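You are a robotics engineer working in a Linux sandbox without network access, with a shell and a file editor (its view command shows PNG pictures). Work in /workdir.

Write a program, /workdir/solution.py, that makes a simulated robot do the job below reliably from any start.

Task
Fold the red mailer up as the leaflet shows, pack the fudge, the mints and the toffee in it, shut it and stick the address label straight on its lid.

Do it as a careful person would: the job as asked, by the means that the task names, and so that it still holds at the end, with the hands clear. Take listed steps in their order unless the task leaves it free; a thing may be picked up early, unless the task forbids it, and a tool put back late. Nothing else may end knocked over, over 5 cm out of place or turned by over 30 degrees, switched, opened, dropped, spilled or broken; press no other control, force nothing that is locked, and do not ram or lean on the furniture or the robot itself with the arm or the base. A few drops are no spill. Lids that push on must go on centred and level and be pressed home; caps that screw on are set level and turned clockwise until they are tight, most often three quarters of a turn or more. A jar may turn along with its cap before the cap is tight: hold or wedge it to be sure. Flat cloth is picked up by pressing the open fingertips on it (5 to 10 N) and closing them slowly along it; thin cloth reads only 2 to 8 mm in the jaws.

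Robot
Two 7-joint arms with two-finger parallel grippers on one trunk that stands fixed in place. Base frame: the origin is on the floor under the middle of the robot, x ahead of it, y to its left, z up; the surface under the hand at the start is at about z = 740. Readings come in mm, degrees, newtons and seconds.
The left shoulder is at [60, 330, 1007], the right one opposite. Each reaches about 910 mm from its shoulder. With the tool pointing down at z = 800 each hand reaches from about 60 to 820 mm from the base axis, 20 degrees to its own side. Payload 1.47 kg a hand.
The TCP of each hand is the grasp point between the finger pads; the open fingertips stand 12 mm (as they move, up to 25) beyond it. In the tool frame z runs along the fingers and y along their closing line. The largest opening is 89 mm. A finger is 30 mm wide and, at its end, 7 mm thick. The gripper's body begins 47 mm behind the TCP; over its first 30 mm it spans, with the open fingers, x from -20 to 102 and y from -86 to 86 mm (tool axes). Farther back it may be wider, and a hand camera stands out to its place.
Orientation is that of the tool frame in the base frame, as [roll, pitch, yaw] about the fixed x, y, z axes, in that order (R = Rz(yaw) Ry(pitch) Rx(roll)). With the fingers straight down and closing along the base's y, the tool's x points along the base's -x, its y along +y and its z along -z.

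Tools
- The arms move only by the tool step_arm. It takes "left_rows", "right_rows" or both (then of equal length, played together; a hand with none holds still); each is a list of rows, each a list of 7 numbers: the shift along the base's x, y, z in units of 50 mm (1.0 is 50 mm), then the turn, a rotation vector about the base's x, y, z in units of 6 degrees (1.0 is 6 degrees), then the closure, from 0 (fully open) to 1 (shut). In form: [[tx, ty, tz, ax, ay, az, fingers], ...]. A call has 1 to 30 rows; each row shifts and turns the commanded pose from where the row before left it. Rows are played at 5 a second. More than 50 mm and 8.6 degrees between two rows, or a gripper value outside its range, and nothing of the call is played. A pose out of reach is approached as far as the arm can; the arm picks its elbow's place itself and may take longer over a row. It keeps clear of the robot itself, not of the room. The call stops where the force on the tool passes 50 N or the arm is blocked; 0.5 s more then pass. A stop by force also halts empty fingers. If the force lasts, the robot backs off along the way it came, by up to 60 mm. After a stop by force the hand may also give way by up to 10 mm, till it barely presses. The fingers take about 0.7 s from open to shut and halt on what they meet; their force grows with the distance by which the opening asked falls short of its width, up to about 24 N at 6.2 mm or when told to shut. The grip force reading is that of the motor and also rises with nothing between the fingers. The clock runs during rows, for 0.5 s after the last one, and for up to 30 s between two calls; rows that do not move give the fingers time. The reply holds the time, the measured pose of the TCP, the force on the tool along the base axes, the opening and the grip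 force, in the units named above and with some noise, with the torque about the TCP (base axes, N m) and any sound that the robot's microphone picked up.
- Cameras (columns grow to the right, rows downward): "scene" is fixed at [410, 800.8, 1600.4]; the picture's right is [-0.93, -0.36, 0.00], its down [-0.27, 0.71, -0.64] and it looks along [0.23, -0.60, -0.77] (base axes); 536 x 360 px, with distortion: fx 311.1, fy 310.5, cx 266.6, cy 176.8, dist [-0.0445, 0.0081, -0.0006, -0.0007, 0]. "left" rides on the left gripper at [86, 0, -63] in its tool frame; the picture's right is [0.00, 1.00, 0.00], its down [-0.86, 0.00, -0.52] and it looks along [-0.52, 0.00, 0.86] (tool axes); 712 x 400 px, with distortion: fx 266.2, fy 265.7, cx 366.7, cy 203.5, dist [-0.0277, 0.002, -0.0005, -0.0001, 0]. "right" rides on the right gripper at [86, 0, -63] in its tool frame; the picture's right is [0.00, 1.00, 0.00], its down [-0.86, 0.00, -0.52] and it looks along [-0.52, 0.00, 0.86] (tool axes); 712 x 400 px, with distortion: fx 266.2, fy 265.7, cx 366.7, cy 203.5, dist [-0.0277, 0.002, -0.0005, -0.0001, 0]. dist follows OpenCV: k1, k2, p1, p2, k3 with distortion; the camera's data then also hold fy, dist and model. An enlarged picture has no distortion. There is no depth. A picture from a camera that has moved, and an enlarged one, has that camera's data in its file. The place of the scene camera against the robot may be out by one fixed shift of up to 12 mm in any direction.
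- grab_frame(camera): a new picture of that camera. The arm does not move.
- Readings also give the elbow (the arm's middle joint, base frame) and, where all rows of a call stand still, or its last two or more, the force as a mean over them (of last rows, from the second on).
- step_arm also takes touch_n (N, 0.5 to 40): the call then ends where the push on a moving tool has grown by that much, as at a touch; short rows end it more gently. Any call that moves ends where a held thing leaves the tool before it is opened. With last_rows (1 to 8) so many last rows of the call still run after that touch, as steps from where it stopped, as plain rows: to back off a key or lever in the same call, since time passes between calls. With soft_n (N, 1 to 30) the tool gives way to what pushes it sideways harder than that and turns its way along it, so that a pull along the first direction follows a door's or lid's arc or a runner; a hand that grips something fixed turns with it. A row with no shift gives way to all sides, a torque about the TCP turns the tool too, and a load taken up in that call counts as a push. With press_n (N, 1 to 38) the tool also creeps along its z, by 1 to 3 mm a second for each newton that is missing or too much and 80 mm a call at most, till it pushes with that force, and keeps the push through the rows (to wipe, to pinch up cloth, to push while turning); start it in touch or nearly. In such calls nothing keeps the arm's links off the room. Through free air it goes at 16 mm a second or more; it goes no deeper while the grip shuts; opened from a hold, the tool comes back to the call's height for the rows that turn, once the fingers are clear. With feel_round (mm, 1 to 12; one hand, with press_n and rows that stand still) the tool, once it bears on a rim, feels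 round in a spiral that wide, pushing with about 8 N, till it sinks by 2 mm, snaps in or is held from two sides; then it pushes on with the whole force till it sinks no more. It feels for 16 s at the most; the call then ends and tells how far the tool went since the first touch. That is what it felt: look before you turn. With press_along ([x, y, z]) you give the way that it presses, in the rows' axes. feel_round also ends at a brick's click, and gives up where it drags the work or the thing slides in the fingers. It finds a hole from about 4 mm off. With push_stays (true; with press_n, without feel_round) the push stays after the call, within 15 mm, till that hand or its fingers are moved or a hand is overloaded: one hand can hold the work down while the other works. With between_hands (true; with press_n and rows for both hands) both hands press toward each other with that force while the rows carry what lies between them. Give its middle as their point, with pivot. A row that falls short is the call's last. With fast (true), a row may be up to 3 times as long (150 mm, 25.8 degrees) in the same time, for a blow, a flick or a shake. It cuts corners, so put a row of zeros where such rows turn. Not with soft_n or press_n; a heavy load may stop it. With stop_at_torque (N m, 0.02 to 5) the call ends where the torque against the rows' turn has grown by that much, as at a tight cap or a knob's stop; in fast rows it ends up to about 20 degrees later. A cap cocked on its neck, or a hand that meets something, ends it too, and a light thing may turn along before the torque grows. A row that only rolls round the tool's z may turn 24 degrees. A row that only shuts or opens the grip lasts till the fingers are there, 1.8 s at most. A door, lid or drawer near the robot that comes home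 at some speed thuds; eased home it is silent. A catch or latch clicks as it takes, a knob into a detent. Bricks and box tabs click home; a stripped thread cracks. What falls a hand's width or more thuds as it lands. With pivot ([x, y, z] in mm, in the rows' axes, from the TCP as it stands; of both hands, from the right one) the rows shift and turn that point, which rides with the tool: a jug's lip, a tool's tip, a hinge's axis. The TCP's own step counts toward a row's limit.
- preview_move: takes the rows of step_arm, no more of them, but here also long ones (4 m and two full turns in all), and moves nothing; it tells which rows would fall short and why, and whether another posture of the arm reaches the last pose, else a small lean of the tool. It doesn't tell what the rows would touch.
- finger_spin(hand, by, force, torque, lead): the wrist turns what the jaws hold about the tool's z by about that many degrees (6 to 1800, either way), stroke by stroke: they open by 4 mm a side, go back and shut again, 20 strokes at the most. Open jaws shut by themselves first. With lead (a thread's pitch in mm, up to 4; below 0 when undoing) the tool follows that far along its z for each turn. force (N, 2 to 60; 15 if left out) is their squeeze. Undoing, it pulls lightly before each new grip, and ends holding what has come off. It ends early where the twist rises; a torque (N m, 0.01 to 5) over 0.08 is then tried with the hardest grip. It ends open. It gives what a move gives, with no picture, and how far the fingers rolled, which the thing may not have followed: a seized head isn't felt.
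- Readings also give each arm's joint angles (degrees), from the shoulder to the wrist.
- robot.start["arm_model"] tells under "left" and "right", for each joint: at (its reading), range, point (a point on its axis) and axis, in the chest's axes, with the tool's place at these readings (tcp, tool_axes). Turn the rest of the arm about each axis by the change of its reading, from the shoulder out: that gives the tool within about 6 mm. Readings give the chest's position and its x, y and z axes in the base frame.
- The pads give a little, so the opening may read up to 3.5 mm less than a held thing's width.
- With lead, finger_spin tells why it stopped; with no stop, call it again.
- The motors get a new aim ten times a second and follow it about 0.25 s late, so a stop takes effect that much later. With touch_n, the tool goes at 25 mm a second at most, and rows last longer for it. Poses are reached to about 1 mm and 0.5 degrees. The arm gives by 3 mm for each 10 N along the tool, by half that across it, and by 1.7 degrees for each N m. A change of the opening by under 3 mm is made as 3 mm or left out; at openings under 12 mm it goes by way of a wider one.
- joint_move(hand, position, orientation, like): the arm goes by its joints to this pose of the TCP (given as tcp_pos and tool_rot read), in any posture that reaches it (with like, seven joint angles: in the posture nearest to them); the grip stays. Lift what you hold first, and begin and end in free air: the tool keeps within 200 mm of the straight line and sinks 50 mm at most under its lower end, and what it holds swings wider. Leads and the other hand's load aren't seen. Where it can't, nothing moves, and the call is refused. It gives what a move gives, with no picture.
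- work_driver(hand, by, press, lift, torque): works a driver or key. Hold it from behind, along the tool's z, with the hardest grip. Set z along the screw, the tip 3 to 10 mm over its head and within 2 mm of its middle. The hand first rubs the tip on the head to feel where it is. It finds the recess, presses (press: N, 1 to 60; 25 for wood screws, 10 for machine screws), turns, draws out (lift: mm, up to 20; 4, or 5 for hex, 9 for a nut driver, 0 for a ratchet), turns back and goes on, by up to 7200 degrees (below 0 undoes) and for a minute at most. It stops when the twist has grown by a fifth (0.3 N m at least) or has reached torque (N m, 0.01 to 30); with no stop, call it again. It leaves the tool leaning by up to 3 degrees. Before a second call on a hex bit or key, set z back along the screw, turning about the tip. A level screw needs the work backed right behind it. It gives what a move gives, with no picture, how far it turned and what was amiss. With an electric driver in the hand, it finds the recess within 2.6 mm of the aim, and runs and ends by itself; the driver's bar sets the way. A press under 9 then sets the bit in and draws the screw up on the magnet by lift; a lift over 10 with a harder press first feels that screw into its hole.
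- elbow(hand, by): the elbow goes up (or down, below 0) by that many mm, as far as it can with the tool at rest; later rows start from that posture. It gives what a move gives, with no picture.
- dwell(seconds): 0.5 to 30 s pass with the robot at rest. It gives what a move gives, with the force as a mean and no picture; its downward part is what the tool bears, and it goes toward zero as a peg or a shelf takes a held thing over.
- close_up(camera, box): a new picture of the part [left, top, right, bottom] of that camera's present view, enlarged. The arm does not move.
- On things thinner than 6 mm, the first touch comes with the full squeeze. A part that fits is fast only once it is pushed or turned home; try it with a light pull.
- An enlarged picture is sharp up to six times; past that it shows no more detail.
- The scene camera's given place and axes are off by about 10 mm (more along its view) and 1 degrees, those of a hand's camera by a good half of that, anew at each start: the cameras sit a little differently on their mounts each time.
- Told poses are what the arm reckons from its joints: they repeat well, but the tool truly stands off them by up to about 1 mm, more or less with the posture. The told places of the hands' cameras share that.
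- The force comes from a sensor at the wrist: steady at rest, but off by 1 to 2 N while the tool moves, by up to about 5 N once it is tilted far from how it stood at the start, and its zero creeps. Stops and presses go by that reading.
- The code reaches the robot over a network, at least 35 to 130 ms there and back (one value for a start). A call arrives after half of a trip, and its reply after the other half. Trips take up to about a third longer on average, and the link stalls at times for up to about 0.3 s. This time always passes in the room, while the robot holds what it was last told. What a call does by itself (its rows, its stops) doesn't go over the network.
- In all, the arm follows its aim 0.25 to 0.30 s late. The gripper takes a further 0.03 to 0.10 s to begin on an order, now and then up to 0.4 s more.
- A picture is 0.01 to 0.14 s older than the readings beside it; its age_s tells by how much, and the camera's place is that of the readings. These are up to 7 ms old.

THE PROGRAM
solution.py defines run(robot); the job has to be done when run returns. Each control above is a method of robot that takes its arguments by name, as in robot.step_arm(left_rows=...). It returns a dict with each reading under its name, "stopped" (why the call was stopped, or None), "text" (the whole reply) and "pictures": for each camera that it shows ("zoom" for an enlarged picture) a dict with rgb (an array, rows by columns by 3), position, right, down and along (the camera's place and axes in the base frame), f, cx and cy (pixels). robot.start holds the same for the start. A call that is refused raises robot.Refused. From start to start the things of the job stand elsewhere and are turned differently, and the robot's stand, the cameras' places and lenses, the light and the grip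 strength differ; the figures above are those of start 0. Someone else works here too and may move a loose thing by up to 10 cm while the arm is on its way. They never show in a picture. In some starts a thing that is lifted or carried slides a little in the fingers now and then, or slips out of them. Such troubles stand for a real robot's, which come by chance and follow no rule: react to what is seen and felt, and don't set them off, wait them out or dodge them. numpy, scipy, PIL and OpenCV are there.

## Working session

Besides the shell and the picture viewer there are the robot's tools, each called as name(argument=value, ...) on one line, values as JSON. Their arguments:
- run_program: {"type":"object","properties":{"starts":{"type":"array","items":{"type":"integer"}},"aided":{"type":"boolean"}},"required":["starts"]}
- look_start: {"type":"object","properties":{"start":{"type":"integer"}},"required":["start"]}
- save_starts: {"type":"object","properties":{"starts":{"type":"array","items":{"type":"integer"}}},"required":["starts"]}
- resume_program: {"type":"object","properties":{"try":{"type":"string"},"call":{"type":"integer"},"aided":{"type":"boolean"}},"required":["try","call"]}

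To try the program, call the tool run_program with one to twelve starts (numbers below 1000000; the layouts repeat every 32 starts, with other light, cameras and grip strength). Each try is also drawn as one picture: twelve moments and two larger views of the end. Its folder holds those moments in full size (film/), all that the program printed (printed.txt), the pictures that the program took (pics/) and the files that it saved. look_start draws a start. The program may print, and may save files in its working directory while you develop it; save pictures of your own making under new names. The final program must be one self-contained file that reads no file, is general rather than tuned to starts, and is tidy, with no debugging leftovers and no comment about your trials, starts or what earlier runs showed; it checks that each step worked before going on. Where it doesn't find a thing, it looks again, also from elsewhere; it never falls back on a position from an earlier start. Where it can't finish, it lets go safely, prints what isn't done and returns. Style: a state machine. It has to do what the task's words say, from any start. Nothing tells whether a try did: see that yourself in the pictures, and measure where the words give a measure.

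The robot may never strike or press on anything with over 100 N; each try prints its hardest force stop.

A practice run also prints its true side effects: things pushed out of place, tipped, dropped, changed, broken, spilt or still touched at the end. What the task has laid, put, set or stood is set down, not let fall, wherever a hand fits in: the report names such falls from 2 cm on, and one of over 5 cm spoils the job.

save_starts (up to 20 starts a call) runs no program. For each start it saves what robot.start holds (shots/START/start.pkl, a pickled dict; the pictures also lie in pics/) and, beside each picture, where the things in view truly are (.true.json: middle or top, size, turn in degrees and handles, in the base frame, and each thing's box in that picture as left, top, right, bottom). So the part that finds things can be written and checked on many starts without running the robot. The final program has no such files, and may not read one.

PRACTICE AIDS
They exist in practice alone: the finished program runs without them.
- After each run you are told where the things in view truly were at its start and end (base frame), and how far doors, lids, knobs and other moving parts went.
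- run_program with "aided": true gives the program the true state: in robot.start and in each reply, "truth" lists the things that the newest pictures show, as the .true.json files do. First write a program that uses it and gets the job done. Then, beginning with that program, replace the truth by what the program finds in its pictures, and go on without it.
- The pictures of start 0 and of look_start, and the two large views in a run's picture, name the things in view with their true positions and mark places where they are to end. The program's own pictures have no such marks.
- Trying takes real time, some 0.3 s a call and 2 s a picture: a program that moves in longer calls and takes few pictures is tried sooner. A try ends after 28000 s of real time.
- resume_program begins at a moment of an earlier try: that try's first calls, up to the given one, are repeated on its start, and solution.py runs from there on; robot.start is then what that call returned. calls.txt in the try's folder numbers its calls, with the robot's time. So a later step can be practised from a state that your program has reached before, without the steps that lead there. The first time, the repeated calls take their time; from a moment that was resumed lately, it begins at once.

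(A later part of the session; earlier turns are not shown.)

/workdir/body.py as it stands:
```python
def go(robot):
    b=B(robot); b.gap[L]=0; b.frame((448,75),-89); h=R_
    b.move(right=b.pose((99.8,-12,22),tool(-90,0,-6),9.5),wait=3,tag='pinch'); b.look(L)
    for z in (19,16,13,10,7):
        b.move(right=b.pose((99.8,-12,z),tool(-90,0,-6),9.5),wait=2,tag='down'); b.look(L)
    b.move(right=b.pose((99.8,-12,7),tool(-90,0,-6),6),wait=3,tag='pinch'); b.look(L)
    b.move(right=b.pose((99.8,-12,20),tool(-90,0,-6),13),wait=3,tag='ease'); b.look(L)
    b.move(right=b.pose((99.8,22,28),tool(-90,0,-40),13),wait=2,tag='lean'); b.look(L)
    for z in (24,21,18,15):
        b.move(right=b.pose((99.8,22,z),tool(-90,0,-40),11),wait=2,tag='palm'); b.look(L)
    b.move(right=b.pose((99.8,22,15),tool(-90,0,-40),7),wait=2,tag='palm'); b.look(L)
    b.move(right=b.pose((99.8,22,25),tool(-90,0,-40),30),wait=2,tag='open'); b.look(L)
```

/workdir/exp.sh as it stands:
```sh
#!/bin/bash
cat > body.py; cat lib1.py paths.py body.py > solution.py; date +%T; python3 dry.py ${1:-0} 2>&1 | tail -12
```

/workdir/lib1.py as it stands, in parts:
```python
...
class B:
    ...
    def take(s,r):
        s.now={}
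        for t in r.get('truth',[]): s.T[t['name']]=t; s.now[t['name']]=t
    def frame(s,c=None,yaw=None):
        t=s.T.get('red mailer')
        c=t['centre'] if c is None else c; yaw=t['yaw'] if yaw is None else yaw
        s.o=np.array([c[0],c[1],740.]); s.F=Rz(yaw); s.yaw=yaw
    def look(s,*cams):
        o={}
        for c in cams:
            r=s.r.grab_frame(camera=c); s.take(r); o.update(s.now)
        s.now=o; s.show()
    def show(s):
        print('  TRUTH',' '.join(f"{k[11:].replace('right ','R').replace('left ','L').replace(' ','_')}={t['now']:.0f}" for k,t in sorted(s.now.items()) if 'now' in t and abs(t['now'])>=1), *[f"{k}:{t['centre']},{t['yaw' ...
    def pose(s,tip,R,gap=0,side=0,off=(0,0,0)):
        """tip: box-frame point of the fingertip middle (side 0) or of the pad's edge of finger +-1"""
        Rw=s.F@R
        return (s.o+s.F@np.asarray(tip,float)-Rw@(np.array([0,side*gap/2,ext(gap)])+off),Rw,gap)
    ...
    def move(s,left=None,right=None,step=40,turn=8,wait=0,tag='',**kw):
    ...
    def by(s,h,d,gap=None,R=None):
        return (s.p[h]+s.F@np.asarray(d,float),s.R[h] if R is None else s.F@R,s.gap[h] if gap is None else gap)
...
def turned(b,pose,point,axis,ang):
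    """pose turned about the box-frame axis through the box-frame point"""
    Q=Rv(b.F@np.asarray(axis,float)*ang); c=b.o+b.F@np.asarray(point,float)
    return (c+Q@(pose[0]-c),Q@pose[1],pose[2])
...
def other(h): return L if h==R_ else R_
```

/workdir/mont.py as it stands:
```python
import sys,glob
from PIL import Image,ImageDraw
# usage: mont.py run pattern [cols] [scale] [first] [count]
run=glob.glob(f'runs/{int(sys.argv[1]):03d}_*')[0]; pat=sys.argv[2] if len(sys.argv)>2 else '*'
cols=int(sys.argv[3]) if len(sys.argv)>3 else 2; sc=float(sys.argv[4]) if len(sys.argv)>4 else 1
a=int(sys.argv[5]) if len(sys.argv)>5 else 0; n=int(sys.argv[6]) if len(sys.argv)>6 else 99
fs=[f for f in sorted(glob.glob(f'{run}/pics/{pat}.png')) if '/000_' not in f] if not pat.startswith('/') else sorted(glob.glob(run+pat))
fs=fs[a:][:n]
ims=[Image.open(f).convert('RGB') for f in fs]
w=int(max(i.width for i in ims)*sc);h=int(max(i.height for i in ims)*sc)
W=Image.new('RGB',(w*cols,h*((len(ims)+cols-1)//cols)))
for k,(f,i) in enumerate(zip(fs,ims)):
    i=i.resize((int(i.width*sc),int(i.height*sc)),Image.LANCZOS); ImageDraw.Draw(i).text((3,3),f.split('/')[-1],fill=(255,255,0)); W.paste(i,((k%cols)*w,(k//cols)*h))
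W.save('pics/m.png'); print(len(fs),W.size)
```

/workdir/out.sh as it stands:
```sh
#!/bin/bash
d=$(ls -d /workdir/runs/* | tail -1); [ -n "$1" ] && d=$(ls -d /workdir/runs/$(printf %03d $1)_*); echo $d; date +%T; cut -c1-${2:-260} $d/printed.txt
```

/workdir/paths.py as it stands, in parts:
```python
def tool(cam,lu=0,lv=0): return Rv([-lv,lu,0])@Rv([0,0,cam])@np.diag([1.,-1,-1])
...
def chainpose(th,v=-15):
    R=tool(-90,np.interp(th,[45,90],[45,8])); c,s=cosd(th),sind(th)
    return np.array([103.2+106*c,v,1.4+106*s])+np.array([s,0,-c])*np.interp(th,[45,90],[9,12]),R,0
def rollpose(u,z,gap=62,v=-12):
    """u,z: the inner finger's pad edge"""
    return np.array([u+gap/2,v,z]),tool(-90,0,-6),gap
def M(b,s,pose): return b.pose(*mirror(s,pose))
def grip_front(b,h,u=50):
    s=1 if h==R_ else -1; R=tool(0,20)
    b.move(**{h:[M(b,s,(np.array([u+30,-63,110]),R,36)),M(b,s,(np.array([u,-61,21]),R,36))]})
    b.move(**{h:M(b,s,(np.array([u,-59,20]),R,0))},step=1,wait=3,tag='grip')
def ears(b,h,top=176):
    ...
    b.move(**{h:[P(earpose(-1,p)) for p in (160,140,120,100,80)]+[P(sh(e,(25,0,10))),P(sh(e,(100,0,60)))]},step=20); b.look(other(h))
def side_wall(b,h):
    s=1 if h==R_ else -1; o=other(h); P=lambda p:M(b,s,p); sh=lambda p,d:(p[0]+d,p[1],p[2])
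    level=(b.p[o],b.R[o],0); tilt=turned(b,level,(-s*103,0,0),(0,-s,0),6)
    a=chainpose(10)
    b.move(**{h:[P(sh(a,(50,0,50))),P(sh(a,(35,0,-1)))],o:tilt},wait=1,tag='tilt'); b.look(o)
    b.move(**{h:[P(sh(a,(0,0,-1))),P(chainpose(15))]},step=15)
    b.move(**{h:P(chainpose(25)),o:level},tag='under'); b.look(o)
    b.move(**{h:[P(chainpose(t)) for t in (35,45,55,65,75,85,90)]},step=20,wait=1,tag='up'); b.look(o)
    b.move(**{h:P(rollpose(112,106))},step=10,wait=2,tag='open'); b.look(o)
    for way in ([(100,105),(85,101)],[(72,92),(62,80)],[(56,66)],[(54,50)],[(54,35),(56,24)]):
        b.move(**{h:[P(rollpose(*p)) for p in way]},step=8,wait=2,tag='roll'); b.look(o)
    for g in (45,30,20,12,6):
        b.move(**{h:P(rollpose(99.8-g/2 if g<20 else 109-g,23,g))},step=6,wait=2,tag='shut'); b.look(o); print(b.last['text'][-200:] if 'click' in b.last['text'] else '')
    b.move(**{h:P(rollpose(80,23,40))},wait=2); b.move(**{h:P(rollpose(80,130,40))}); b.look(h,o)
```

resume_program(try="029_start0", call=138, aided=true)

```text
start 0: the program ran to its end; ended at 221 s after 31 calls; force stops 0; side effects: care box front is still touched; care box right roll is still touched; care box right inner is still touched; picture: runs/030_start0/film.png
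truly, at the start (base frame, mm): red mailer middle [525.0, 89.0, 741.0], turned -85.0 degrees; fudge middle [573.0, 452.0, 749.0], turned 178.0 degrees; red mailer inside top [529.0, 90.0, 743.0], turned -85.0 degrees; mints middle [502.0, 538.0, 749.0], turned -22.0 degrees; toffee middle [504.0, -200.0, 749.0], turned -159.0 degrees; address label middle [749.0, -229.0, 810.0], turned -56.0 degrees; red mailer right wall top middle [540.0, -75.0, 741.0], turned to 0.0 degrees (shut 90.0, open 0.0); red mailer right outer wall middle [537.0, -43.0, 741.0], turned to -0.0 degrees (shut 90.0, open 0.0); red mailer right inner wall middle [543.0, -107.0, 741.0], turned to 0.0 degrees (shut 90.0, open 0.0); red mailer right back ear middle [623.0, -28.0, 741.0], turned to 0.0 degrees (shut 90.0, open 0.0); red mailer right front ear middle [450.0, -44.0, 741.0], turned to -0.0 degrees (shut 90.0, open 0.0); red mailer left front ear middle [426.0, 206.0, 741.0], turned to -0.0 degrees (shut 90.0, open 0.0); red mailer right lid wing middle [710.0, -7.0, 741.0], turned to 0.0 degrees (shut 90.0, open 0.0); red mailer back wall middle [612.0, 97.0, 741.0], turned to -0.0 degrees (shut 90.0, open 0.0); red mailer front wall middle [437.0, 81.0, 741.0], turned to 0.0 degrees (shut 90.0, open 0.0); red mailer left inner wall middle [506.0, 285.0, 741.0], turned to 0.0 degrees (shut 90.0, open 0.0)
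truly, at the end (base frame, mm): red mailer middle [449.0, 76.0, 741.0], turned -89.0 degrees; fudge middle [573.0, 452.0, 749.0], turned 178.0 degrees; red mailer inside top [453.0, 76.0, 743.0], turned -89.0 degrees; mints middle [502.0, 538.0, 749.0], turned -22.0 degrees; toffee middle [504.0, -200.0, 749.0], turned -159.0 degrees; address label middle [749.0, -229.0, 810.0], turned -56.0 degrees; red mailer right inner wall middle [451.0, -14.0, 775.0], turned to 99.9 degrees (shut 90.0, open 0.0); red mailer right outer wall middle [451.0, -28.0, 771.0], turned to 89.9 degrees (shut 90.0, open 0.0); red mailer right back ear middle [488.0, -24.0, 772.0], turned to 89.6 degrees (shut 90.0, open 0.0); red mailer right front ear middle [418.0, -25.0, 769.0], turned to 90.2 degrees (shut 90.0, open 0.0); red mailer front wall middle [390.0, 75.0, 770.0], turned to 89.9 degrees (shut 90.0, open 0.0); red mailer left front ear middle [378.0, 198.0, 769.0], turned to -22.0 degrees (shut 90.0, open 0.0); red mailer right lid wing middle [524.0, -36.0, 857.0], turned to 0.7 degrees (shut 90.0, open 0.0); red mailer left outer wall middle [447.0, 208.0, 742.0], turned to 0.7 degrees (shut 90.0, open 0.0); red mailer back wall middle [512.0, 77.0, 770.0], turned to 83.0 degrees (shut 90.0, open 0.0); red mailer left wall top middle [446.0, 241.0, 742.0], turned to -0.5 degrees (shut 90.0, open 0.0)
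truly, parts that move: red mailer right wall top turns from 90 (shut) to 0 (open) degrees: 0 at the start, 0 to 69.1 on the way, 65.7 at the end; red mailer right outer wall turns from 90 (shut) to 0 (open) degrees: -0 at the start, -0 to 90.5 on the way, 89.9 at the end; red mailer right inner wall turns from 90 (shut) to 0 (open) degrees: 0 at the start, 0 to 120.7 on the way, 99.9 at the end; red mailer right back ear turns from 90 (shut) to 0 (open) degrees: 0 at the start, 0 to 99.5 on the way, 89.6 at the end; red mailer right front ear turns from 90 (shut) to 0 (open) degrees: -0 at the start, -0 to 91.2 on the way, 90.2 at the end; red mailer left front ear turns from 90 (shut) to 0 (open) degrees: -0 at the start, -22.1 to -0 on the way, -22 at the end; red mailer right lid wing turns from 90 (shut) to 0 (open) degrees: 0 at the start, 0 to 0.7 on the way, 0.7 at the end; red mailer back wall turns from 90 (shut) to 0 (open) degrees: -0 at the start, -0 to 83 on the way, 83 at the end
all_top=59 red mailer:[449.0, 75.0, 741.0],-89.0,0
 206.6 down       r [ 99.4 -11.9  10.5] F[ 0.3 -0.3  2.8] g10.5
  TRUTH back_wall=82 front_wall=90 Lfront_ear=-22 Rback_ear=90 Rfront_ear=90 Rinner_wall=119 Router_wall=90 Rwall_top=59 red mailer:[449.0, 75.0, 742.0],-89.0,0
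 207.9 down       r [ 99.7 -12.    7.2] F[0.1 0.4 2.1] g9.9
  TRUTH back_wall=82 front_wall=90 Lfront_ear=-22 Rback_ear=90 Rfront_ear=90 Rinner_wall=119 Router_wall=90 Rwall_top=59 red mailer:[448.0, 75.0, 742.0],-89.0,0
 209.5 pinch      r [ 99.9 -11.9   7.1] F[ 0.8 -0.3  3.1] g9.2
  TRUTH back_wall=82 front_wall=90 Lfront_ear=-22 Rback_ear=90 Rfront_ear=90 Rinner_wall=120 Router_wall=90 Rwall_top=60 red mailer:[449.0, 75.0, 741.0],-89.0,0
 211.0 ease       r [ 99.6 -12.2  19.3] F[-1.5 -0.5 -0.7] g13.3
  TRUTH back_wall=82 front_wall=90 Lfront_ear=-22 Rback_ear=90 Rfront_ear=90 Rinner_wall=120 Router_wall=90 Rwall_top=56 red mailer:[449.0, 75.0, 742.0],-89.0,0
 213.1 lean       r [99.1 21.5 28. ] F[-1.6 -1.3  0.6] g13.3
  TRUTH back_wall=82 front_wall=90 Lfront_ear=-22 Rback_ear=90 Rfront_ear=90 Rinner_wall=120 Router_wall=90 Rwall_top=56 red mailer:[449.0, 75.0, 742.0],-89.0,0
 214.4 palm       r [98.8 21.7 26.9] F[-0.3 -2.5  6.7] g11.2
  TRUTH back_wall=82 front_wall=90 Lfront_ear=-22 Rback_ear=90 Rfront_ear=90 Rinner_wall=116 Router_wall=90 Rwall_top=61 red mailer:[449.0, 75.0, 741.0],-89.0,0
 215.8 palm       r [98.5 21.7 26.2] F[ 1.2 -4.2 12.5] g11.6
  TRUTH back_wall=82 front_wall=90 Lfront_ear=-22 Rback_ear=90 Rfront_ear=90 Rinner_wall=112 Router_wall=90 Rwall_top=65 red mailer:[449.0, 75.0, 741.0],-89.0,0
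 217.1 palm       r [98.3 21.6 25.5] F[ 2.7 -5.4 17.7] g11.6
  TRUTH back_wall=83 front_wall=90 Lfront_ear=-22 Rback_ear=90 Rfront_ear=90 Rinner_wall=108 Router_wall=90 Rwall_top=69 red mailer:[449.0, 76.0, 742.0],-89.0,0
 218.4 palm       r [98.1 21.6 25. ] F[ 4.8 -6.8 23.4] g11.6
  TRUTH back_wall=83 front_wall=90 Lfront_ear=-22 Rback_ear=90 Rfront_ear=90 Rinner_wall=108 Router_wall=90 Rwall_top=69 red mailer:[449.0, 76.0, 741.0],-89.0,0
 219.9 palm       r [98.4 21.8 24.9] F[ 4.3 -7.  24.4] g11.2
  TRUTH back_wall=83 front_wall=90 Lfront_ear=-22 Rback_ear=90 Rfront_ear=90 Rinner_wall=109 Router_wall=90 Rwall_top=69 red mailer:[449.0, 76.0, 741.0],-89.0,0
 221.2 open       r [99.  22.5 26.8] F[-0.2 -1.8  5.5] g30.3
  TRUTH back_wall=83 front_wall=90 Lfront_ear=-22 Rback_ear=90 Rfront_ear=90 Rinner_wall=100 Router_wall=90 Rwall_top=66 red mailer:[449.0, 76.0, 742.0],-89.0,0
```

```bash
cd /workdir; ./out.sh | head -9; grep -n '213.1' runs/030_start0/calls.txt; ./exp.sh runs/030_start0/state.pkl <<'E'
def go(robot):
    b=B(robot); b.gap[L]=0; b.frame((449,75),-89); h=R_
    def zoom():
        b.take(robot.close_up(camera='left',box=[266,90,466,290])); b.show()
    b.move(left=b.by(L,(0,0,0),30),wait=2); b.move(left=b.by(L,(-20,0,80)))
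    b.move(left=b.pose((-20,-10,25),tool(180,-40,-5),60),wait=1); b.look(L); zoom()
    b.move(right=b.pose((99.8,22,29),tool(-90,0,-40),0),wait=3,tag='pinch'); zoom()
    for z in (25,22,19,16):
        b.move(right=b.pose((99.8,22,z),tool(-90,0,-40),0),wait=2,tag='palm'); zoom()
    b.move(right=b.pose((99.8,22,32),tool(-90,0,-40),30),wait=2,tag='open'); zoom()
E
```

```text
/workdir/runs/030_start0
18:50:01
 200.0 pinch      r [ 99.5 -12.6  22.5] F[-1.3  0.2  0.3] g11.2
  TRUTH back_wall=82 front_wall=90 Lfront_ear=-22 Rback_ear=90 Rfront_ear=90 Rinner_wall=121 Router_wall=90 Rwall_top=57 red mailer:[448.0, 75.0, 742.0],-89.0,0
 201.4 down       r [ 99.5 -13.   20.7] F[-1.1  1.3  0.6] g10.9
  TRUTH back_wall=82 front_wall=90 Lfront_ear=-22 Rback_ear=90 Rfront_ear=90 Rinner_wall=120 Router_wall=90 Rwall_top=58 red mailer:[448.0, 75.0, 742.0],-90.0,0
 202.7 down       r [ 99.6 -12.8  17.8] F[-0.  -0.   3.3] g10.9
  TRUTH back_wall=82 front_wall=90 Lfront_ear=-22 Rback_ear=90 Rfront_ear=90 Rinner_wall=120 Router_wall=90 Rwall_top=58 red mailer:[448.0, 75.0, 741.0],-89.0,0
  NOTE lost
156:156 213.1 s step_arm
18:50:01
dry ok: calls 17 clock 232
```

resume_program(try="030_start0", call=156, aided=true)

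```text
start 0: the program ran to its end; ended at 225 s after 17 calls; force stops 1, the hardest at 50 N; side effects: care box right side is still touched; care box right inner is still touched; picture: runs/031_start0/film.png
truly, at the start (base frame, mm): red mailer middle [525.0, 89.0, 741.0], turned -85.0 degrees; fudge middle [573.0, 452.0, 749.0], turned 178.0 degrees; red mailer inside top [529.0, 90.0, 743.0], turned -85.0 degrees; mints middle [502.0, 538.0, 749.0], turned -22.0 degrees; toffee middle [504.0, -200.0, 749.0], turned -159.0 degrees; address label middle [749.0, -229.0, 810.0], turned -56.0 degrees; red mailer right wall top middle [540.0, -75.0, 741.0], turned to 0.0 degrees (shut 90.0, open 0.0); red mailer right outer wall middle [537.0, -43.0, 741.0], turned to -0.0 degrees (shut 90.0, open 0.0); red mailer right inner wall middle [543.0, -107.0, 741.0], turned to 0.0 degrees (shut 90.0, open 0.0); red mailer right back ear middle [623.0, -28.0, 741.0], turned to 0.0 degrees (shut 90.0, open 0.0); red mailer right front ear middle [450.0, -44.0, 741.0], turned to -0.0 degrees (shut 90.0, open 0.0); red mailer left front ear middle [426.0, 206.0, 741.0], turned to -0.0 degrees (shut 90.0, open 0.0); red mailer right lid wing middle [710.0, -7.0, 741.0], turned to 0.0 degrees (shut 90.0, open 0.0); red mailer back wall middle [612.0, 97.0, 741.0], turned to -0.0 degrees (shut 90.0, open 0.0); red mailer front wall middle [437.0, 81.0, 741.0], turned to 0.0 degrees (shut 90.0, open 0.0); red mailer left inner wall middle [506.0, 285.0, 741.0], turned to 0.0 degrees (shut 90.0, open 0.0)
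truly, at the end (base frame, mm): red mailer middle [451.0, 66.0, 741.0], turned -89.0 degrees; fudge middle [573.0, 452.0, 749.0], turned 178.0 degrees; red mailer inside top [455.0, 66.0, 743.0], turned -89.0 degrees; mints middle [502.0, 538.0, 749.0], turned -22.0 degrees; toffee middle [504.0, -200.0, 749.0], turned -159.0 degrees; address label middle [749.0, -229.0, 810.0], turned -56.0 degrees; red mailer right inner wall middle [453.0, -20.0, 779.0], turned to 102.1 degrees (shut 90.0, open 0.0); red mailer right wall top middle [453.0, -37.0, 802.0], turned to 50.5 degrees (shut 90.0, open 0.0); red mailer right outer wall middle [453.0, -38.0, 771.0], turned to 88.2 degrees (shut 90.0, open 0.0); red mailer right front ear middle [418.0, -35.0, 772.0], turned to 89.4 degrees (shut 90.0, open 0.0); red mailer left front ear middle [377.0, 188.0, 768.0], turned to -22.0 degrees (shut 90.0, open 0.0); red mailer front wall middle [389.0, 65.0, 770.0], turned to 84.3 degrees (shut 90.0, open 0.0); red mailer right lid wing middle [527.0, -46.0, 857.0], turned to 0.7 degrees (shut 90.0, open 0.0); red mailer back wall middle [514.0, 67.0, 770.0], turned to 82.5 degrees (shut 90.0, open 0.0); red mailer left outer wall middle [448.0, 198.0, 742.0], turned to 0.1 degrees (shut 90.0, open 0.0); red mailer left lid wing middle [523.0, 181.0, 857.0], turned to 0.0 degrees (shut 90.0, open 0.0)
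truly, parts that move: red mailer right wall top turns from 90 (shut) to 0 (open) degrees: 0 at the start, 0 to 63.6 on the way, 50.5 at the end; red mailer right outer wall turns from 90 (shut) to 0 (open) degrees: -0 at the start, -0 to 90.4 on the way, 88.2 at the end; red mailer right inner wall turns from 90 (shut) to 0 (open) degrees: 0 at the start, 0 to 120.7 on the way, 102.1 at the end; red mailer right back ear turns from 90 (shut) to 0 (open) degrees: 0 at the start, 0 to 90 on the way, 89.2 at the end; red mailer right front ear turns from 90 (shut) to 0 (open) degrees: -0 at the start, -0 to 90 on the way, 89.4 at the end; red mailer left front ear turns from 90 (shut) to 0 (open) degrees: -0 at the start, -22 to -0 on the way, -22 at the end; red mailer right lid wing turns from 90 (shut) to 0 (open) degrees: 0 at the start, 0 to 0.7 on the way, 0.7 at the end; red mailer back wall turns from 90 (shut) to 0 (open) degrees: -0 at the start, -0 to 82.5 on the way, 82.5 at the end
  NOTE ['stopped in row 3 (left hand): the force on the tool passed its limit at 50 N (the readings are from after the stop); the commanded pose is now the measured one']
  TRUTH back_wall=82 front_wall=84 Lfront_ear=-22 Rfront_ear=90 Rinner_wall=118 Router_wall=90 Rwall_top=56 red mailer:[449.0, 73.0, 742.0],-89.0,0
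  TRUTH back_wall=82 front_wall=84 Lfront_ear=-22 Rback_ear=90 Rfront_ear=90 Rinner_wall=118 Router_wall=90 Rwall_top=56 red mailer:[449.0, 73.0, 741.0],-89.0,0
 218.5 pinch      r [100.7  22.   29. ] F[-0.  -0.4  0.3] g9.2
  TRUTH back_wall=82 front_wall=85 Lfront_ear=-22 Rback_ear=90 Rfront_ear=90 Rinner_wall=120 Router_wall=90 Rwall_top=59 red mailer:[451.0, 74.0, 742.0],-89.0,0
 219.8 palm       r [100.2  22.5  27.7] F[ 1.6 -1.9  6.6] g9.2
  TRUTH back_wall=82 front_wall=85 Lfront_ear=-22 Rback_ear=90 Rfront_ear=90 Rinner_wall=120 Router_wall=90 Rwall_top=60 red mailer:[451.0, 75.0, 741.0],-89.0,0
 221.2 palm       r [99.9 22.7 27.7] F[ 3.9 -4.1 13.6] g9.2
  TRUTH back_wall=82 front_wall=85 Lfront_ear=-22 Rback_ear=90 Rfront_ear=90 Rinner_wall=119 Router_wall=90 Rwall_top=60 red mailer:[451.0, 75.0, 741.0],-89.0,0
 222.5 palm       r [99.8 22.8 27.6] F[ 5.5 -4.9 19.8] g9.2
  TRUTH back_wall=82 front_wall=85 Lfront_ear=-22 Rback_ear=90 Rfront_ear=90 Rinner_wall=119 Router_wall=90 Rwall_top=61 red mailer:[451.0, 75.0, 741.0],-89.0,0
 223.8 palm       r [99.9 23.1 27.4] F[ 7.2 -6.7 26.2] g9.2
  TRUTH back_wall=82 front_wall=85 Lfront_ear=-22 Rback_ear=90 Rfront_ear=90 Rinner_wall=116 Router_wall=90 Rwall_top=64 red mailer:[451.0, 75.0, 741.0],-89.0,0
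 225.1 open       r [100.1  22.2  31.9] F[ 0.1 -0.5  0.8] g30.9
  TRUTH back_wall=82 front_wall=84 Lfront_ear=-22 Rfront_ear=89 Rinner_wall=102 Router_wall=88 Rwall_top=50 red mailer:[451.0, 66.0, 741.0],-89.0,0
```

```bash
cd /workdir; python3 mont.py 31 '*' 3 0.7
```

```text
8 (1494, 840)
```

View /workdir/pics/m.png

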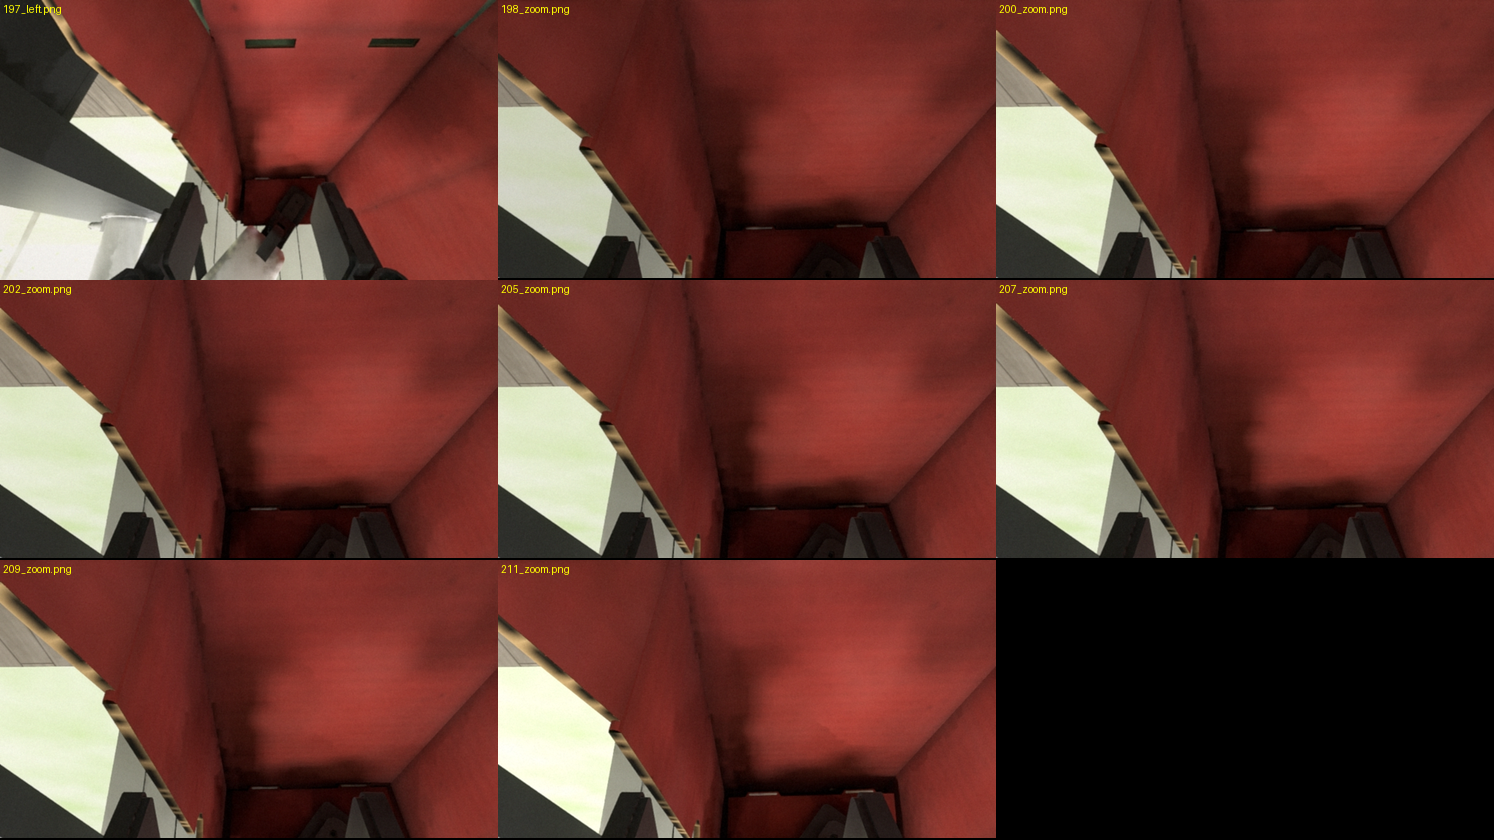

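```bash
cd /workdir; ./exp.sh runs/030_start0/state.pkl <<'E'
def go(robot):
    b=B(robot); b.gap[L]=0; b.frame((449,75),-89); h=R_
    R=tool(180,-15,30)
    b.move(left=b.by(L,(0,0,0),30),wait=2); b.move(left=[b.by(L,(-20,0,80)),b.pose((-200,-20,200),tool(180,-20),0),b.pose((-200,110,200),R,0),b.pose((-50,105,150),R,0)]); b.look(R_)
    for v in (78,72,67,63):
        b.move(left=b.pose((-50,v,150),R,0),wait=1,step=5,tag='lid'); b.look(R_)
    for z,g in ((26,11),(23,11),(20,10),(20,9),(20,7),(17,7),(17,0)):
        b.move(right=b.pose((99.8,22,z),tool(-90,0,-40),g),wait=3,tag='palm'); b.look(R_)
    b.move(right=b.pose((99.8,22,32),tool(-90,0,-40),30),wait=2,tag='open'); b.look(R_)
E
```

```text
18:52:17
dry ok: calls 27 clock 242
```

resume_program(try="030_start0", call=156, aided=true)

```text
start 0: the program ran to its end; ended at 239 s after 28 calls; force stops 0; side effects: care box flap is still touched; picture: runs/032_start0/film.png
truly, at the start (base frame, mm): red mailer middle [525.0, 89.0, 741.0], turned -85.0 degrees; fudge middle [573.0, 452.0, 749.0], turned 178.0 degrees; red mailer inside top [529.0, 90.0, 743.0], turned -85.0 degrees; mints middle [502.0, 538.0, 749.0], turned -22.0 degrees; toffee middle [504.0, -200.0, 749.0], turned -159.0 degrees; address label middle [749.0, -229.0, 810.0], turned -56.0 degrees; red mailer right wall top middle [540.0, -75.0, 741.0], turned to 0.0 degrees (shut 90.0, open 0.0); red mailer right outer wall middle [537.0, -43.0, 741.0], turned to -0.0 degrees (shut 90.0, open 0.0); red mailer right inner wall middle [543.0, -107.0, 741.0], turned to 0.0 degrees (shut 90.0, open 0.0); red mailer right back ear middle [623.0, -28.0, 741.0], turned to 0.0 degrees (shut 90.0, open 0.0); red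 mailer right front ear middle [450.0, -44.0, 741.0], turned to -0.0 degrees (shut 90.0, open 0.0); red mailer left front ear middle [426.0, 206.0, 741.0], turned to -0.0 degrees (shut 90.0, open 0.0); red mailer right lid wing middle [710.0, -7.0, 741.0], turned to 0.0 degrees (shut 90.0, open 0.0); red mailer back wall middle [612.0, 97.0, 741.0], turned to -0.0 degrees (shut 90.0, open 0.0); red mailer front wall middle [437.0, 81.0, 741.0], turned to 0.0 degrees (shut 90.0, open 0.0); red mailer left inner wall middle [506.0, 285.0, 741.0], turned to 0.0 degrees (shut 90.0, open 0.0)
truly, at the end (base frame, mm): red mailer middle [447.0, 76.0, 741.0], turned -87.0 degrees; fudge middle [573.0, 452.0, 749.0], turned 178.0 degrees; red mailer inside top [451.0, 76.0, 743.0], turned -87.0 degrees; mints middle [502.0, 538.0, 749.0], turned -22.0 degrees; toffee middle [504.0, -200.0, 749.0], turned -159.0 degrees; address label middle [749.0, -229.0, 810.0], turned -56.0 degrees; red mailer right wall top middle [452.0, -24.0, 800.0], turned to 82.3 degrees (shut 90.0, open 0.0); red mailer right inner wall middle [452.0, -20.0, 772.0], turned to 97.0 degrees (shut 90.0, open 0.0); red mailer right outer wall middle [452.0, -27.0, 771.0], turned to 89.6 degrees (shut 90.0, open 0.0); red mailer right back ear middle [485.0, -22.0, 769.0], turned to 89.5 degrees (shut 90.0, open 0.0); red mailer right front ear middle [418.0, -26.0, 770.0], turned to 89.5 degrees (shut 90.0, open 0.0); red mailer tuck flap middle [500.0, 79.0, 940.0], turned to 0.5 degrees (shut 90.0, open 0.0); red mailer lid middle [503.0, 79.0, 857.0], turned to 1.7 degrees (shut 90.0, open 0.0); red mailer left lid wing middle [497.0, 192.0, 858.0], turned to 0.0 degrees (shut 90.0, open 0.0);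 red mailer right lid wing middle [509.0, -34.0, 858.0], turned to 0.7 degrees (shut 90.0, open 0.0); red mailer back wall middle [506.0, 79.0, 771.0], turned to 90.5 degrees (shut 90.0, open 0.0)
truly, parts that move: red mailer right wall top turns from 90 (shut) to 0 (open) degrees: 0 at the start, 0 to 82.3 on the way, 82.3 at the end; red mailer right outer wall turns from 90 (shut) to 0 (open) degrees: -0 at the start, -0 to 90.4 on the way, 89.6 at the end; red mailer right inner wall turns from 90 (shut) to 0 (open) degrees: 0 at the start, 0 to 120.2 on the way, 97 at the end; red mailer right back ear turns from 90 (shut) to 0 (open) degrees: 0 at the start, 0 to 90 on the way, 89.5 at the end; red mailer right front ear turns from 90 (shut) to 0 (open) degrees: -0 at the start, -0 to 90 on the way, 89.5 at the end; red mailer left front ear turns from 90 (shut) to 0 (open) degrees: -0 at the start, -22 to -0 on the way, -22 at the end; red mailer right lid wing turns from 90 (shut) to 0 (open) degrees: 0 at the start, 0 to 0.7 on the way, 0.7 at the end; red mailer back wall turns from 90 (shut) to 0 (open) degrees: -0 at the start, -0 to 90.5 on the way, 90.5 at the end
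 Router_wall=90 red mailer:[449.0, 74.0, 742.0],-89.0,0
 220.6 lid        l [-49.9  77.7 150.2] F[ 0.7  0.8 -0.1] g0.0
  TRUTH back_wall=86 front_wall=84 lid=2 Rback_ear=90 Rfront_ear=90 Rinner_wall=118 Router_wall=90 red mailer:[447.0, 73.0, 742.0],-87.0,0
 221.9 lid        l [-50.1  71.9 150.5] F[ 0.8  0.8 -0.1] g0.0
  TRUTH back_wall=88 front_wall=84 lid=2 Rback_ear=90 Rfront_ear=90 Rinner_wall=118 Router_wall=90 red mailer:[447.0, 73.0, 742.0],-87.0,0
 223.0 lid        l [-50.3  66.5 150.2] F[ 0.9  0.9 -0.2] g0.0
  TRUTH back_wall=89 front_wall=84 lid=2 Rback_ear=90 Rfront_ear=90 Rinner_wall=118 Router_wall=90 red mailer:[446.0, 73.0, 742.0],-87.0,0
 224.1 lid        l [-50.2  63.1 150.2] F[ 1.1  0.8 -0.2] g0.0
  TRUTH back_wall=90 front_wall=84 lid=2 Rback_ear=90 Rfront_ear=90 Rinner_wall=118 Router_wall=90 red mailer:[446.0, 73.0, 742.0],-87.0,0
 225.7 palm       r [99.7 21.7 27.9] F[ 0.2 -2.2  4.5] g11.2
  TRUTH back_wall=90 front_wall=84 lid=2 Rback_ear=90 Rfront_ear=90 Rinner_wall=120 Router_wall=90 red mailer:[446.0, 74.0, 741.0],-87.0,0
 227.2 palm       r [99.3 21.7 27.1] F[ 1.2 -3.3 10. ] g11.6
  TRUTH back_wall=90 front_wall=84 lid=2 Rback_ear=90 Rfront_ear=90 Rinner_wall=116 Router_wall=90 red mailer:[446.0, 74.0, 741.0],-87.0,0
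  NOTE lost
 230.8 palm       r [98.5 22.4 25.7] F[ 4.9 -3.2 16.9] g9.9
  TRUTH back_wall=90 front_wall=84 lid=2 Rback_ear=90 Rfront_ear=90 Rinner_wall=112 Router_wall=90 red mailer:[447.0, 76.0, 741.0],-87.0,0
  NOTE ['heard: click, click']
 232.3 palm       r [98.  22.5 24.6] F[ 2.8 -1.7 14.1] g10.9
  TRUTH back_wall=90 front_wall=88 lid=2 Rback_ear=90 Rfront_ear=90 Rinner_wall=98 Router_wall=90 red mailer:[447.0, 76.0, 741.0],-87.0,0
 234.0 palm       r [98.2 22.5 24.6] F[ 1.9 -1.6 12.4] g10.5
  TRUTH back_wall=90 front_wall=88 lid=2 Rback_ear=90 Rfront_ear=90 Rinner_wall=97 Router_wall=90 red mailer:[447.0, 76.0, 741.0],-87.0,0
 235.6 palm       r [98.  22.6 24.6] F[ 3.7 -3.5 19.4] g10.5
  TRUTH back_wall=90 front_wall=88 lid=2 Rback_ear=90 Rfront_ear=90 Rinner_wall=97 Router_wall=90 red mailer:[447.0, 76.0, 741.0],-87.0,0
 237.5 palm       r [98.  22.7 24.5] F[ 4.9 -3.9 21.7] g10.5
  TRUTH back_wall=90 front_wall=88 lid=2 Rback_ear=90 Rfront_ear=90 Rinner_wall=97 Router_wall=90 red mailer:[448.0, 76.0, 741.0],-87.0,0
 238.8 open       r [99.6 21.7 31.5] F[-0.1 -0.3  0.3] g29.9
  TRUTH back_wall=90 lid=2 Rback_ear=90 Rfront_ear=90 Rinner_wall=97 Router_wall=90 Rwall_top=82 red mailer:[447.0, 76.0, 742.0],-87.0,0
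```

```bash
cd /workdir; python3 - <<'E'
s=open('paths.py').read()
s=s[:s.index('def side_wall')]
s+='''def side_wall(b,h):
    s=1 if h==R_ else -1; o=other(h); P=lambda p:M(b,s,p); sh=lambda p,d:(p[0]+d,p[1],p[2])
    level=(b.p[o],b.R[o],0); tilt=turned(b,level,(-s*103,0,0),(0,-s,0),6)
    a=chainpose(10)
    b.move(**{h:[P(sh(a,(50,0,50))),P(sh(a,(35,0,-1)))],o:tilt})
    b.move(**{h:[P(sh(a,(0,0,-1))),P(chainpose(15)),P(chainpose(25))],o:[tilt,tilt,level]},step=15)
    b.move(**{h:[P(chainpose(t)) for t in (35,45,55,65,75,85,90)]+[P(rollpose(112,106))]},step=20,wait=1,tag='up')
    b.move(**{h:[P(rollpose(*p)) for p in [(100,105),(85,101),(72,92),(62,80),(56,66)]]},step=10,wait=1,tag='over'); b.look(o)
    W=lambda u,z,g:P((np.array([u,22,z]),tool(-90,0,-40),g))
    b.move(**{h:[P(rollpose(54,45)),W(86,30,62)]},step=10,wait=1,tag='down'); b.look(o)
    b.move(**{h:[W(90,28,45),W(96,27,28),W(99.8,25,15)]},step=3,wait=1,tag='in'); b.look(o)
    for z in (22,20.5,19,21):
        for g in (15,7):
            r=b.move(**{h:W(99.8,z,g)},wait=2,tag='home'); b.look(o)
            if 'click' in r['text']: break
        if 'click' in r['text']: break
    b.move(**{h:W(99.8,28,26)},wait=2); b.move(**{h:[P((np.array([99.8,-20,80]),tool(-90,0,-40),26)),P((np.array([100,-40,130]),tool(-90,0,-10),26))]}); b.look(h)
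def let_go(b,h):
    s=1 if h==R_ else -1
    b.move(**{h:b.by(h,(0,0,0),30)},wait=2); b.move(**{h:[b.by(h,(s*30,0,90),30),M(b,s,(np.array([240,0,130]),tool(-90,20),0))]})
'''
open('paths.py','w').write(s)
E
./exp.sh runs/028_start0/state.pkl <<'E'
def go(robot):
    b=B(robot); b.gap[L]=0; b.frame((448,75),-89)
    side_wall(b,R_)
    grip_front(b,R_); let_go(b,L); b.look(L); b.frame()
    ears(b,L); side_wall(b,L); let_go(b,R_); b.look(L,R_,'scene')
E
```

```text
18:54:49
dry ok: calls 80 clock 284
```

resume_program(try="028_start0", call=110, aided=true)

```text
start 0: the program ran to its end; ended at 299 s after 80 calls; force stops 0; side effects: care box on the floor; picture: runs/033_start0/film.png
truly, at the start (base frame, mm): red mailer middle [525.0, 89.0, 741.0], turned -85.0 degrees; fudge middle [573.0, 452.0, 749.0], turned 178.0 degrees; red mailer inside top [529.0, 90.0, 743.0], turned -85.0 degrees; mints middle [502.0, 538.0, 749.0], turned -22.0 degrees; toffee middle [504.0, -200.0, 749.0], turned -159.0 degrees; address label middle [749.0, -229.0, 810.0], turned -56.0 degrees; red mailer right wall top middle [540.0, -75.0, 741.0], turned to 0.0 degrees (shut 90.0, open 0.0); red mailer right outer wall middle [537.0, -43.0, 741.0], turned to -0.0 degrees (shut 90.0, open 0.0); red mailer right inner wall middle [543.0, -107.0, 741.0], turned to 0.0 degrees (shut 90.0, open 0.0); red mailer right back ear middle [623.0, -28.0, 741.0], turned to 0.0 degrees (shut 90.0, open 0.0); red mailer right front ear middle [450.0, -44.0, 741.0], turned to -0.0 degrees (shut 90.0, open 0.0); red mailer left front ear middle [426.0, 206.0, 741.0], turned to -0.0 degrees (shut 90.0, open 0.0); red mailer right lid wing middle [710.0, -7.0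, 741.0], turned to 0.0 degrees (shut 90.0, open 0.0); red mailer back wall middle [612.0, 97.0, 741.0], turned to -0.0 degrees (shut 90.0, open 0.0); red mailer front wall middle [437.0, 81.0, 741.0], turned to 0.0 degrees (shut 90.0, open 0.0); red mailer left inner wall middle [506.0, 285.0, 741.0], turned to 0.0 degrees (shut 90.0, open 0.0)
truly, at the end (base frame, mm): red mailer middle [538.0, -170.0, 48.0], turned 54.0 degrees; fudge middle [573.0, 452.0, 749.0], turned 178.0 degrees; red mailer inside top [535.0, -168.0, 46.0], turned 54.0 degrees; mints middle [502.0, 538.0, 749.0], turned -22.0 degrees; toffee middle [504.0, -200.0, 749.0], turned -159.0 degrees; address label middle [749.0, -229.0, 810.0], turned -56.0 degrees; label stand middle [757.0, -224.0, 775.0], turned -56.0 degrees
truly, parts that move: red mailer right wall top turns from 90 (shut) to 0 (open) degrees: 0 at the start, 0 to 69.3 on the way, 32.8 at the end; red mailer right outer wall turns from 90 (shut) to 0 (open) degrees: -0 at the start, -0 to 90.5 on the way, 66.8 at the end; red mailer right inner wall turns from 90 (shut) to 0 (open) degrees: 0 at the start, 0 to 121.4 on the way, 86.3 at the end; red mailer right back ear turns from 90 (shut) to 0 (open) degrees: 0 at the start, 0 to 126 on the way, 88.7 at the end; red mailer right front ear turns from 90 (shut) to 0 (open) degrees: -0 at the start, -0 to 91.3 on the way, 86.4 at the end; red mailer left front ear turns from 90 (shut) to 0 (open) degrees: -0 at the start, -22.1 to 172 on the way, 84.5 at the end; red mailer right lid wing turns from 90 (shut) to 0 (open) degrees: 0 at the start, 0 to 0.7 on the way, 0.7 at the end; red mailer back wall turns from 90 (shut) to 0 (open) degrees: -0 at the start, -0 to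 89.2 on the way, 87.3 at the end
6 Lback_ear=90 Lfront_ear=91 Rback_ear=96 Rfront_ear=86 Rinner_wall=86 Router_wall=67 Rwall_top=33 red mailer:[446.0, 63.0, 741.0],-90.0,0
 268.0 down       l [-87.5  23.   27. ] F[-1.9 -0.6  1.5] g61.9
  TRUTH front_wall=86 Lback_ear=90 Lfront_ear=91 Rfront_ear=86 Rinner_wall=86 Router_wall=67 Rwall_top=33 red mailer:[446.0, 63.0, 741.0],-90.0,0
 270.3 in         l [-101.6   23.2   21.5] F[-1.7 -0.5  1.2] g15.0
  TRUTH front_wall=86 Lback_ear=88 Lfront_ear=89 Rfront_ear=86 Rinner_wall=86 Router_wall=67 Rwall_top=33 red mailer:[446.0, 63.0, 741.0],-91.0,0
 271.6 home       l [-101.7   22.8   20.3] F[-1.4 -1.6  7.3] g15.0
  TRUTH front_wall=86 Lback_ear=88 Lfront_ear=89 Rfront_ear=86 Rinner_wall=86 Router_wall=67 Rwall_top=33 red mailer:[446.0, 63.0, 741.0],-91.0,0
 273.1 home       l [-102.    22.9   20.8] F[-2.8 -0.7  7.5] g7.5
  TRUTH front_wall=86 Lback_ear=80 Lfront_ear=84 Rfront_ear=86 Rinner_wall=86 Router_wall=67 Rwall_top=33 red mailer:[446.0, 63.0, 741.0],-91.0,0
 274.5 home       l [-102.    23.1   20.2] F[-2.7 -2.6 11.8] g15.3
  TRUTH front_wall=86 Lback_ear=80 Lfront_ear=84 Rfront_ear=86 Rinner_wall=86 Router_wall=67 Rwall_top=33 red mailer:[446.0, 63.0, 741.0],-91.0,0
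 276.0 home       l [-101.9   22.9   20.2] F[-2.7 -2.  10.1] g7.5
  TRUTH front_wall=86 Lback_ear=80 Lfront_ear=84 Rfront_ear=86 Rinner_wall=86 Router_wall=67 Rwall_top=33 red mailer:[446.0, 63.0, 741.0],-91.0,0
 277.3 home       l [-102.7   22.8   19.7] F[-2.7 -3.  14.5] g15.3
  TRUTH front_wall=86 Lback_ear=80 Lfront_ear=84 Rfront_ear=86 Rinner_wall=86 Router_wall=67 Rwall_top=33 red mailer:[446.0, 63.0, 741.0],-91.0,0
 278.9 home       l [-102.2   22.8   20.2] F[-2.4 -2.6 15.9] g7.5
  TRUTH front_wall=86 Lback_ear=80 Lfront_ear=84 Rfront_ear=86 Rinner_wall=86 Router_wall=67 Rwall_top=33 red mailer:[446.0, 63.0, 741.0],-91.0,0
 280.2 home       l [-102.2   23.    20.5] F[-2.5 -1.9 10.8] g15.6
  TRUTH front_wall=86 Lback_ear=80 Lfront_ear=84 Rfront_ear=86 Rinner_wall=86 Router_wall=67 Rwall_top=33 red mailer:[446.0, 63.0, 741.0],-91.0,0
 281.7 home       l [-102.1   22.9   20.7] F[-2.5 -2.1  9.9] g7.5
  TRUTH front_wall=86 Lback_ear=80 Lfront_ear=84 Rfront_ear=86 Rinner_wall=86 Router_wall=67 Rwall_top=33 red mailer:[446.0, 63.0, 741.0],-91.0,0
  TRUTH back_wall=88 front_wall=86 Lfront_ear=84 Rback_ear=94 Rfront_ear=86 Rinner_wall=86 Router_wall=67 Rwall_top=33 red mailer:[446.0, 64.0, 741.0],-91.0,0
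  NOTE ['heard: thud, thud']
  TRUTH  red mailer:[538.0, -170.0, 48.0],54.0,52
```

```bash
cd /workdir; ./out.sh | sed 's/red mailer://; s/_wall//g; s/Lfront_ear=-22//; s/  TRUTH/   /' | head -42
```

```text
/workdir/runs/033_start0
18:59:54
 177.5 up         r [143.2 -12.1 105.4] F[0.9 0.2 0.3] g61.5
 180.4 over       r [ 86.1 -11.9  66.1] F[ 1.1 -0.   2.6] g62.9
    front=90  Rback_ear=99 Rfront_ear=91 Rinner=16 Router=90 Rwall_top=66 [449.0, 76.0, 741.0],-89.0,0
 182.9 down       r [85.  21.4 30.9] F[ 0.2 -3.3  5.5] g61.9
    back=78 front=90  Rback_ear=89 Rfront_ear=91 Rinner=72 Router=87 Rwall_top=57 [450.0, 76.0, 742.0],-89.0,0
 185.2 in         r [92.7 20.6 28.3] F[-8.9 -1.6  6.4] g30.3
    back=78 front=91  Rback_ear=89 Rfront_ear=91 Rinner=110 Router=89 Rwall_top=45 [449.0, 72.0, 743.0],-89.0,2
 186.5 home       r [93.7 21.1 27.1] F[-6.9 -2.3 12.7] g27.5
    back=79 front=91  Rback_ear=89 Rfront_ear=91 Rinner=112 Router=89 Rwall_top=45 [449.0, 73.0, 742.0],-89.0,1
 188.4 home       r [96.1 21.6 26.4] F[-4.8 -2.5 13.4] g22.4
    back=80 front=90  Rback_ear=89 Rfront_ear=91 Rinner=114 Router=90 Rwall_top=49 [449.0, 73.0, 742.0],-89.0,0
 190.3 home       r [97.  22.  26.2] F[-1.5 -2.5 15.1] g19.7
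    back=81 front=90  Rback_ear=89 Rfront_ear=91 Rinner=114 Router=90 Rwall_top=53 [449.0, 73.0, 742.0],-89.0,0
 192.4 home       r [98.9 22.9 26. ] F[ 1.7 -2.8 15.7] g10.5
    back=82 front=90  Rback_ear=90 Rfront_ear=90 Rinner=121 Router=90 Rwall_top=56 [449.0, 75.0, 741.0],-88.0,0
 193.7 home       r [97.4 23.1 25.4] F[ 0.8 -2.1 15.4] g15.0
    back=82 front=90  Rback_ear=90 Rfront_ear=90 Rinner=109 Router=90 Rwall_top=64 [449.0, 75.0, 741.0],-88.0,0
 195.4 home       r [99.2 23.3 25.5] F[ 2.2 -3.3 17.4] g10.5
    back=83 front=90  Rback_ear=90 Rfront_ear=90 Rinner=113 Router=90 Rwall_top=66 [449.0, 76.0, 741.0],-88.0,0
 196.8 home       r [97.4 23.7 25.9] F[-0.9 -0.4 12.3] g15.0
    back=83 front=90  Rback_ear=90 Rfront_ear=90 Rinner=105 Router=90 Rwall_top=69 [449.0, 75.0, 742.0],-88.0,0
 198.5 home       r [99.2 23.7 25.7] F[ 0.5 -1.8 12.6] g9.5
    back=83 front=90  Rback_ear=90 Rfront_ear=90 Rinner=111 Router=90 Rwall_top=69 [449.0, 76.0, 742.0],-88.0,0
    back=81 front=90  Rfront_ear=90 Rinner=69 Router=52 Rwall_top=38 [449.0, 75.0, 742.0],-89.0,0
 213.4 grip       r [ 46.1 -53.5  27.8] F[-5.7  1.4 12.8] g36.4
    back=89 front=88 Rback_ear=116 Rfront_ear=90 Rinner=84 Router=66 Rwall_top=35 [444.0, 69.0, 741.0],-90.0,0
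 227.3 back0      l [-110.   108.9   11.5] F[-1.2  0.9  0.3] g0.0
 232.7 back1      l [-68.4  40.3  13.8] F[-1.4 -0.8  0.4] g0.0
    back=89 front=87 Lback_ear=172 Rback_ear=109 Rfront_ear=90 Rinner=84 Router=66 Rwall_top=35 [445.0, 68.0, 741.0],-90.0,0
    front=87  Rback_ear=107 Rfront_ear=89 Rinner=84 Router=66 Rwall_top=35 [445.0, 68.0, 741.0],-90.0,0
 238.1 front0     l [-108.5 -103.5   10.5] F[-0.4  0.2  0. ] g0.0
 243.2 front1     l [-67.1 -40.   11.4] F[-2.5  3.8  0.9] g0.0
    front=87 Lback_ear=90 Lfront_ear=172 Rback_ear=102 Rfront_ear=87 Rinner=84 Router=66 Rwall_top=35 [443.0, 68.0, 741.0],-89.0,0
    back=89 front=87 Rback_ear=101 Rfront_ear=87 Rinner=84 Router=66 Rwall_top=35 [443.0, 68.0, 741.0],-89.0,0
 262.6 up         l [-145.1  -11.   103. ] F[-0.3 -0.2  0.4] g61.9
 265.4 over       l [-88.7 -11.3  62.9] F[-0.5 -0.1  0.3] g61.9
    front=86 Lback_ear=90 Lfront_ear=91 Rback_ear=96 Rfront_ear=86 Rinner=86 Router=67 Rwall_top=33 [446.0, 63.0, 741.0],-90.0,0
 268.0 down       l [-87.5  23.   27. ] F[-1.9 -0.6  1.5] g61.9
    front=86 Lback_ear=90 Lfront_ear=91 Rfront_ear=86 Rinner=86 Router=67 Rwall_top=33 [446.0, 63.0, 741.0],-90.0,0
 270.3 in         l [-101.6   23.2   21.5] F[-1.7 -0.5  1.2] g15.0
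```

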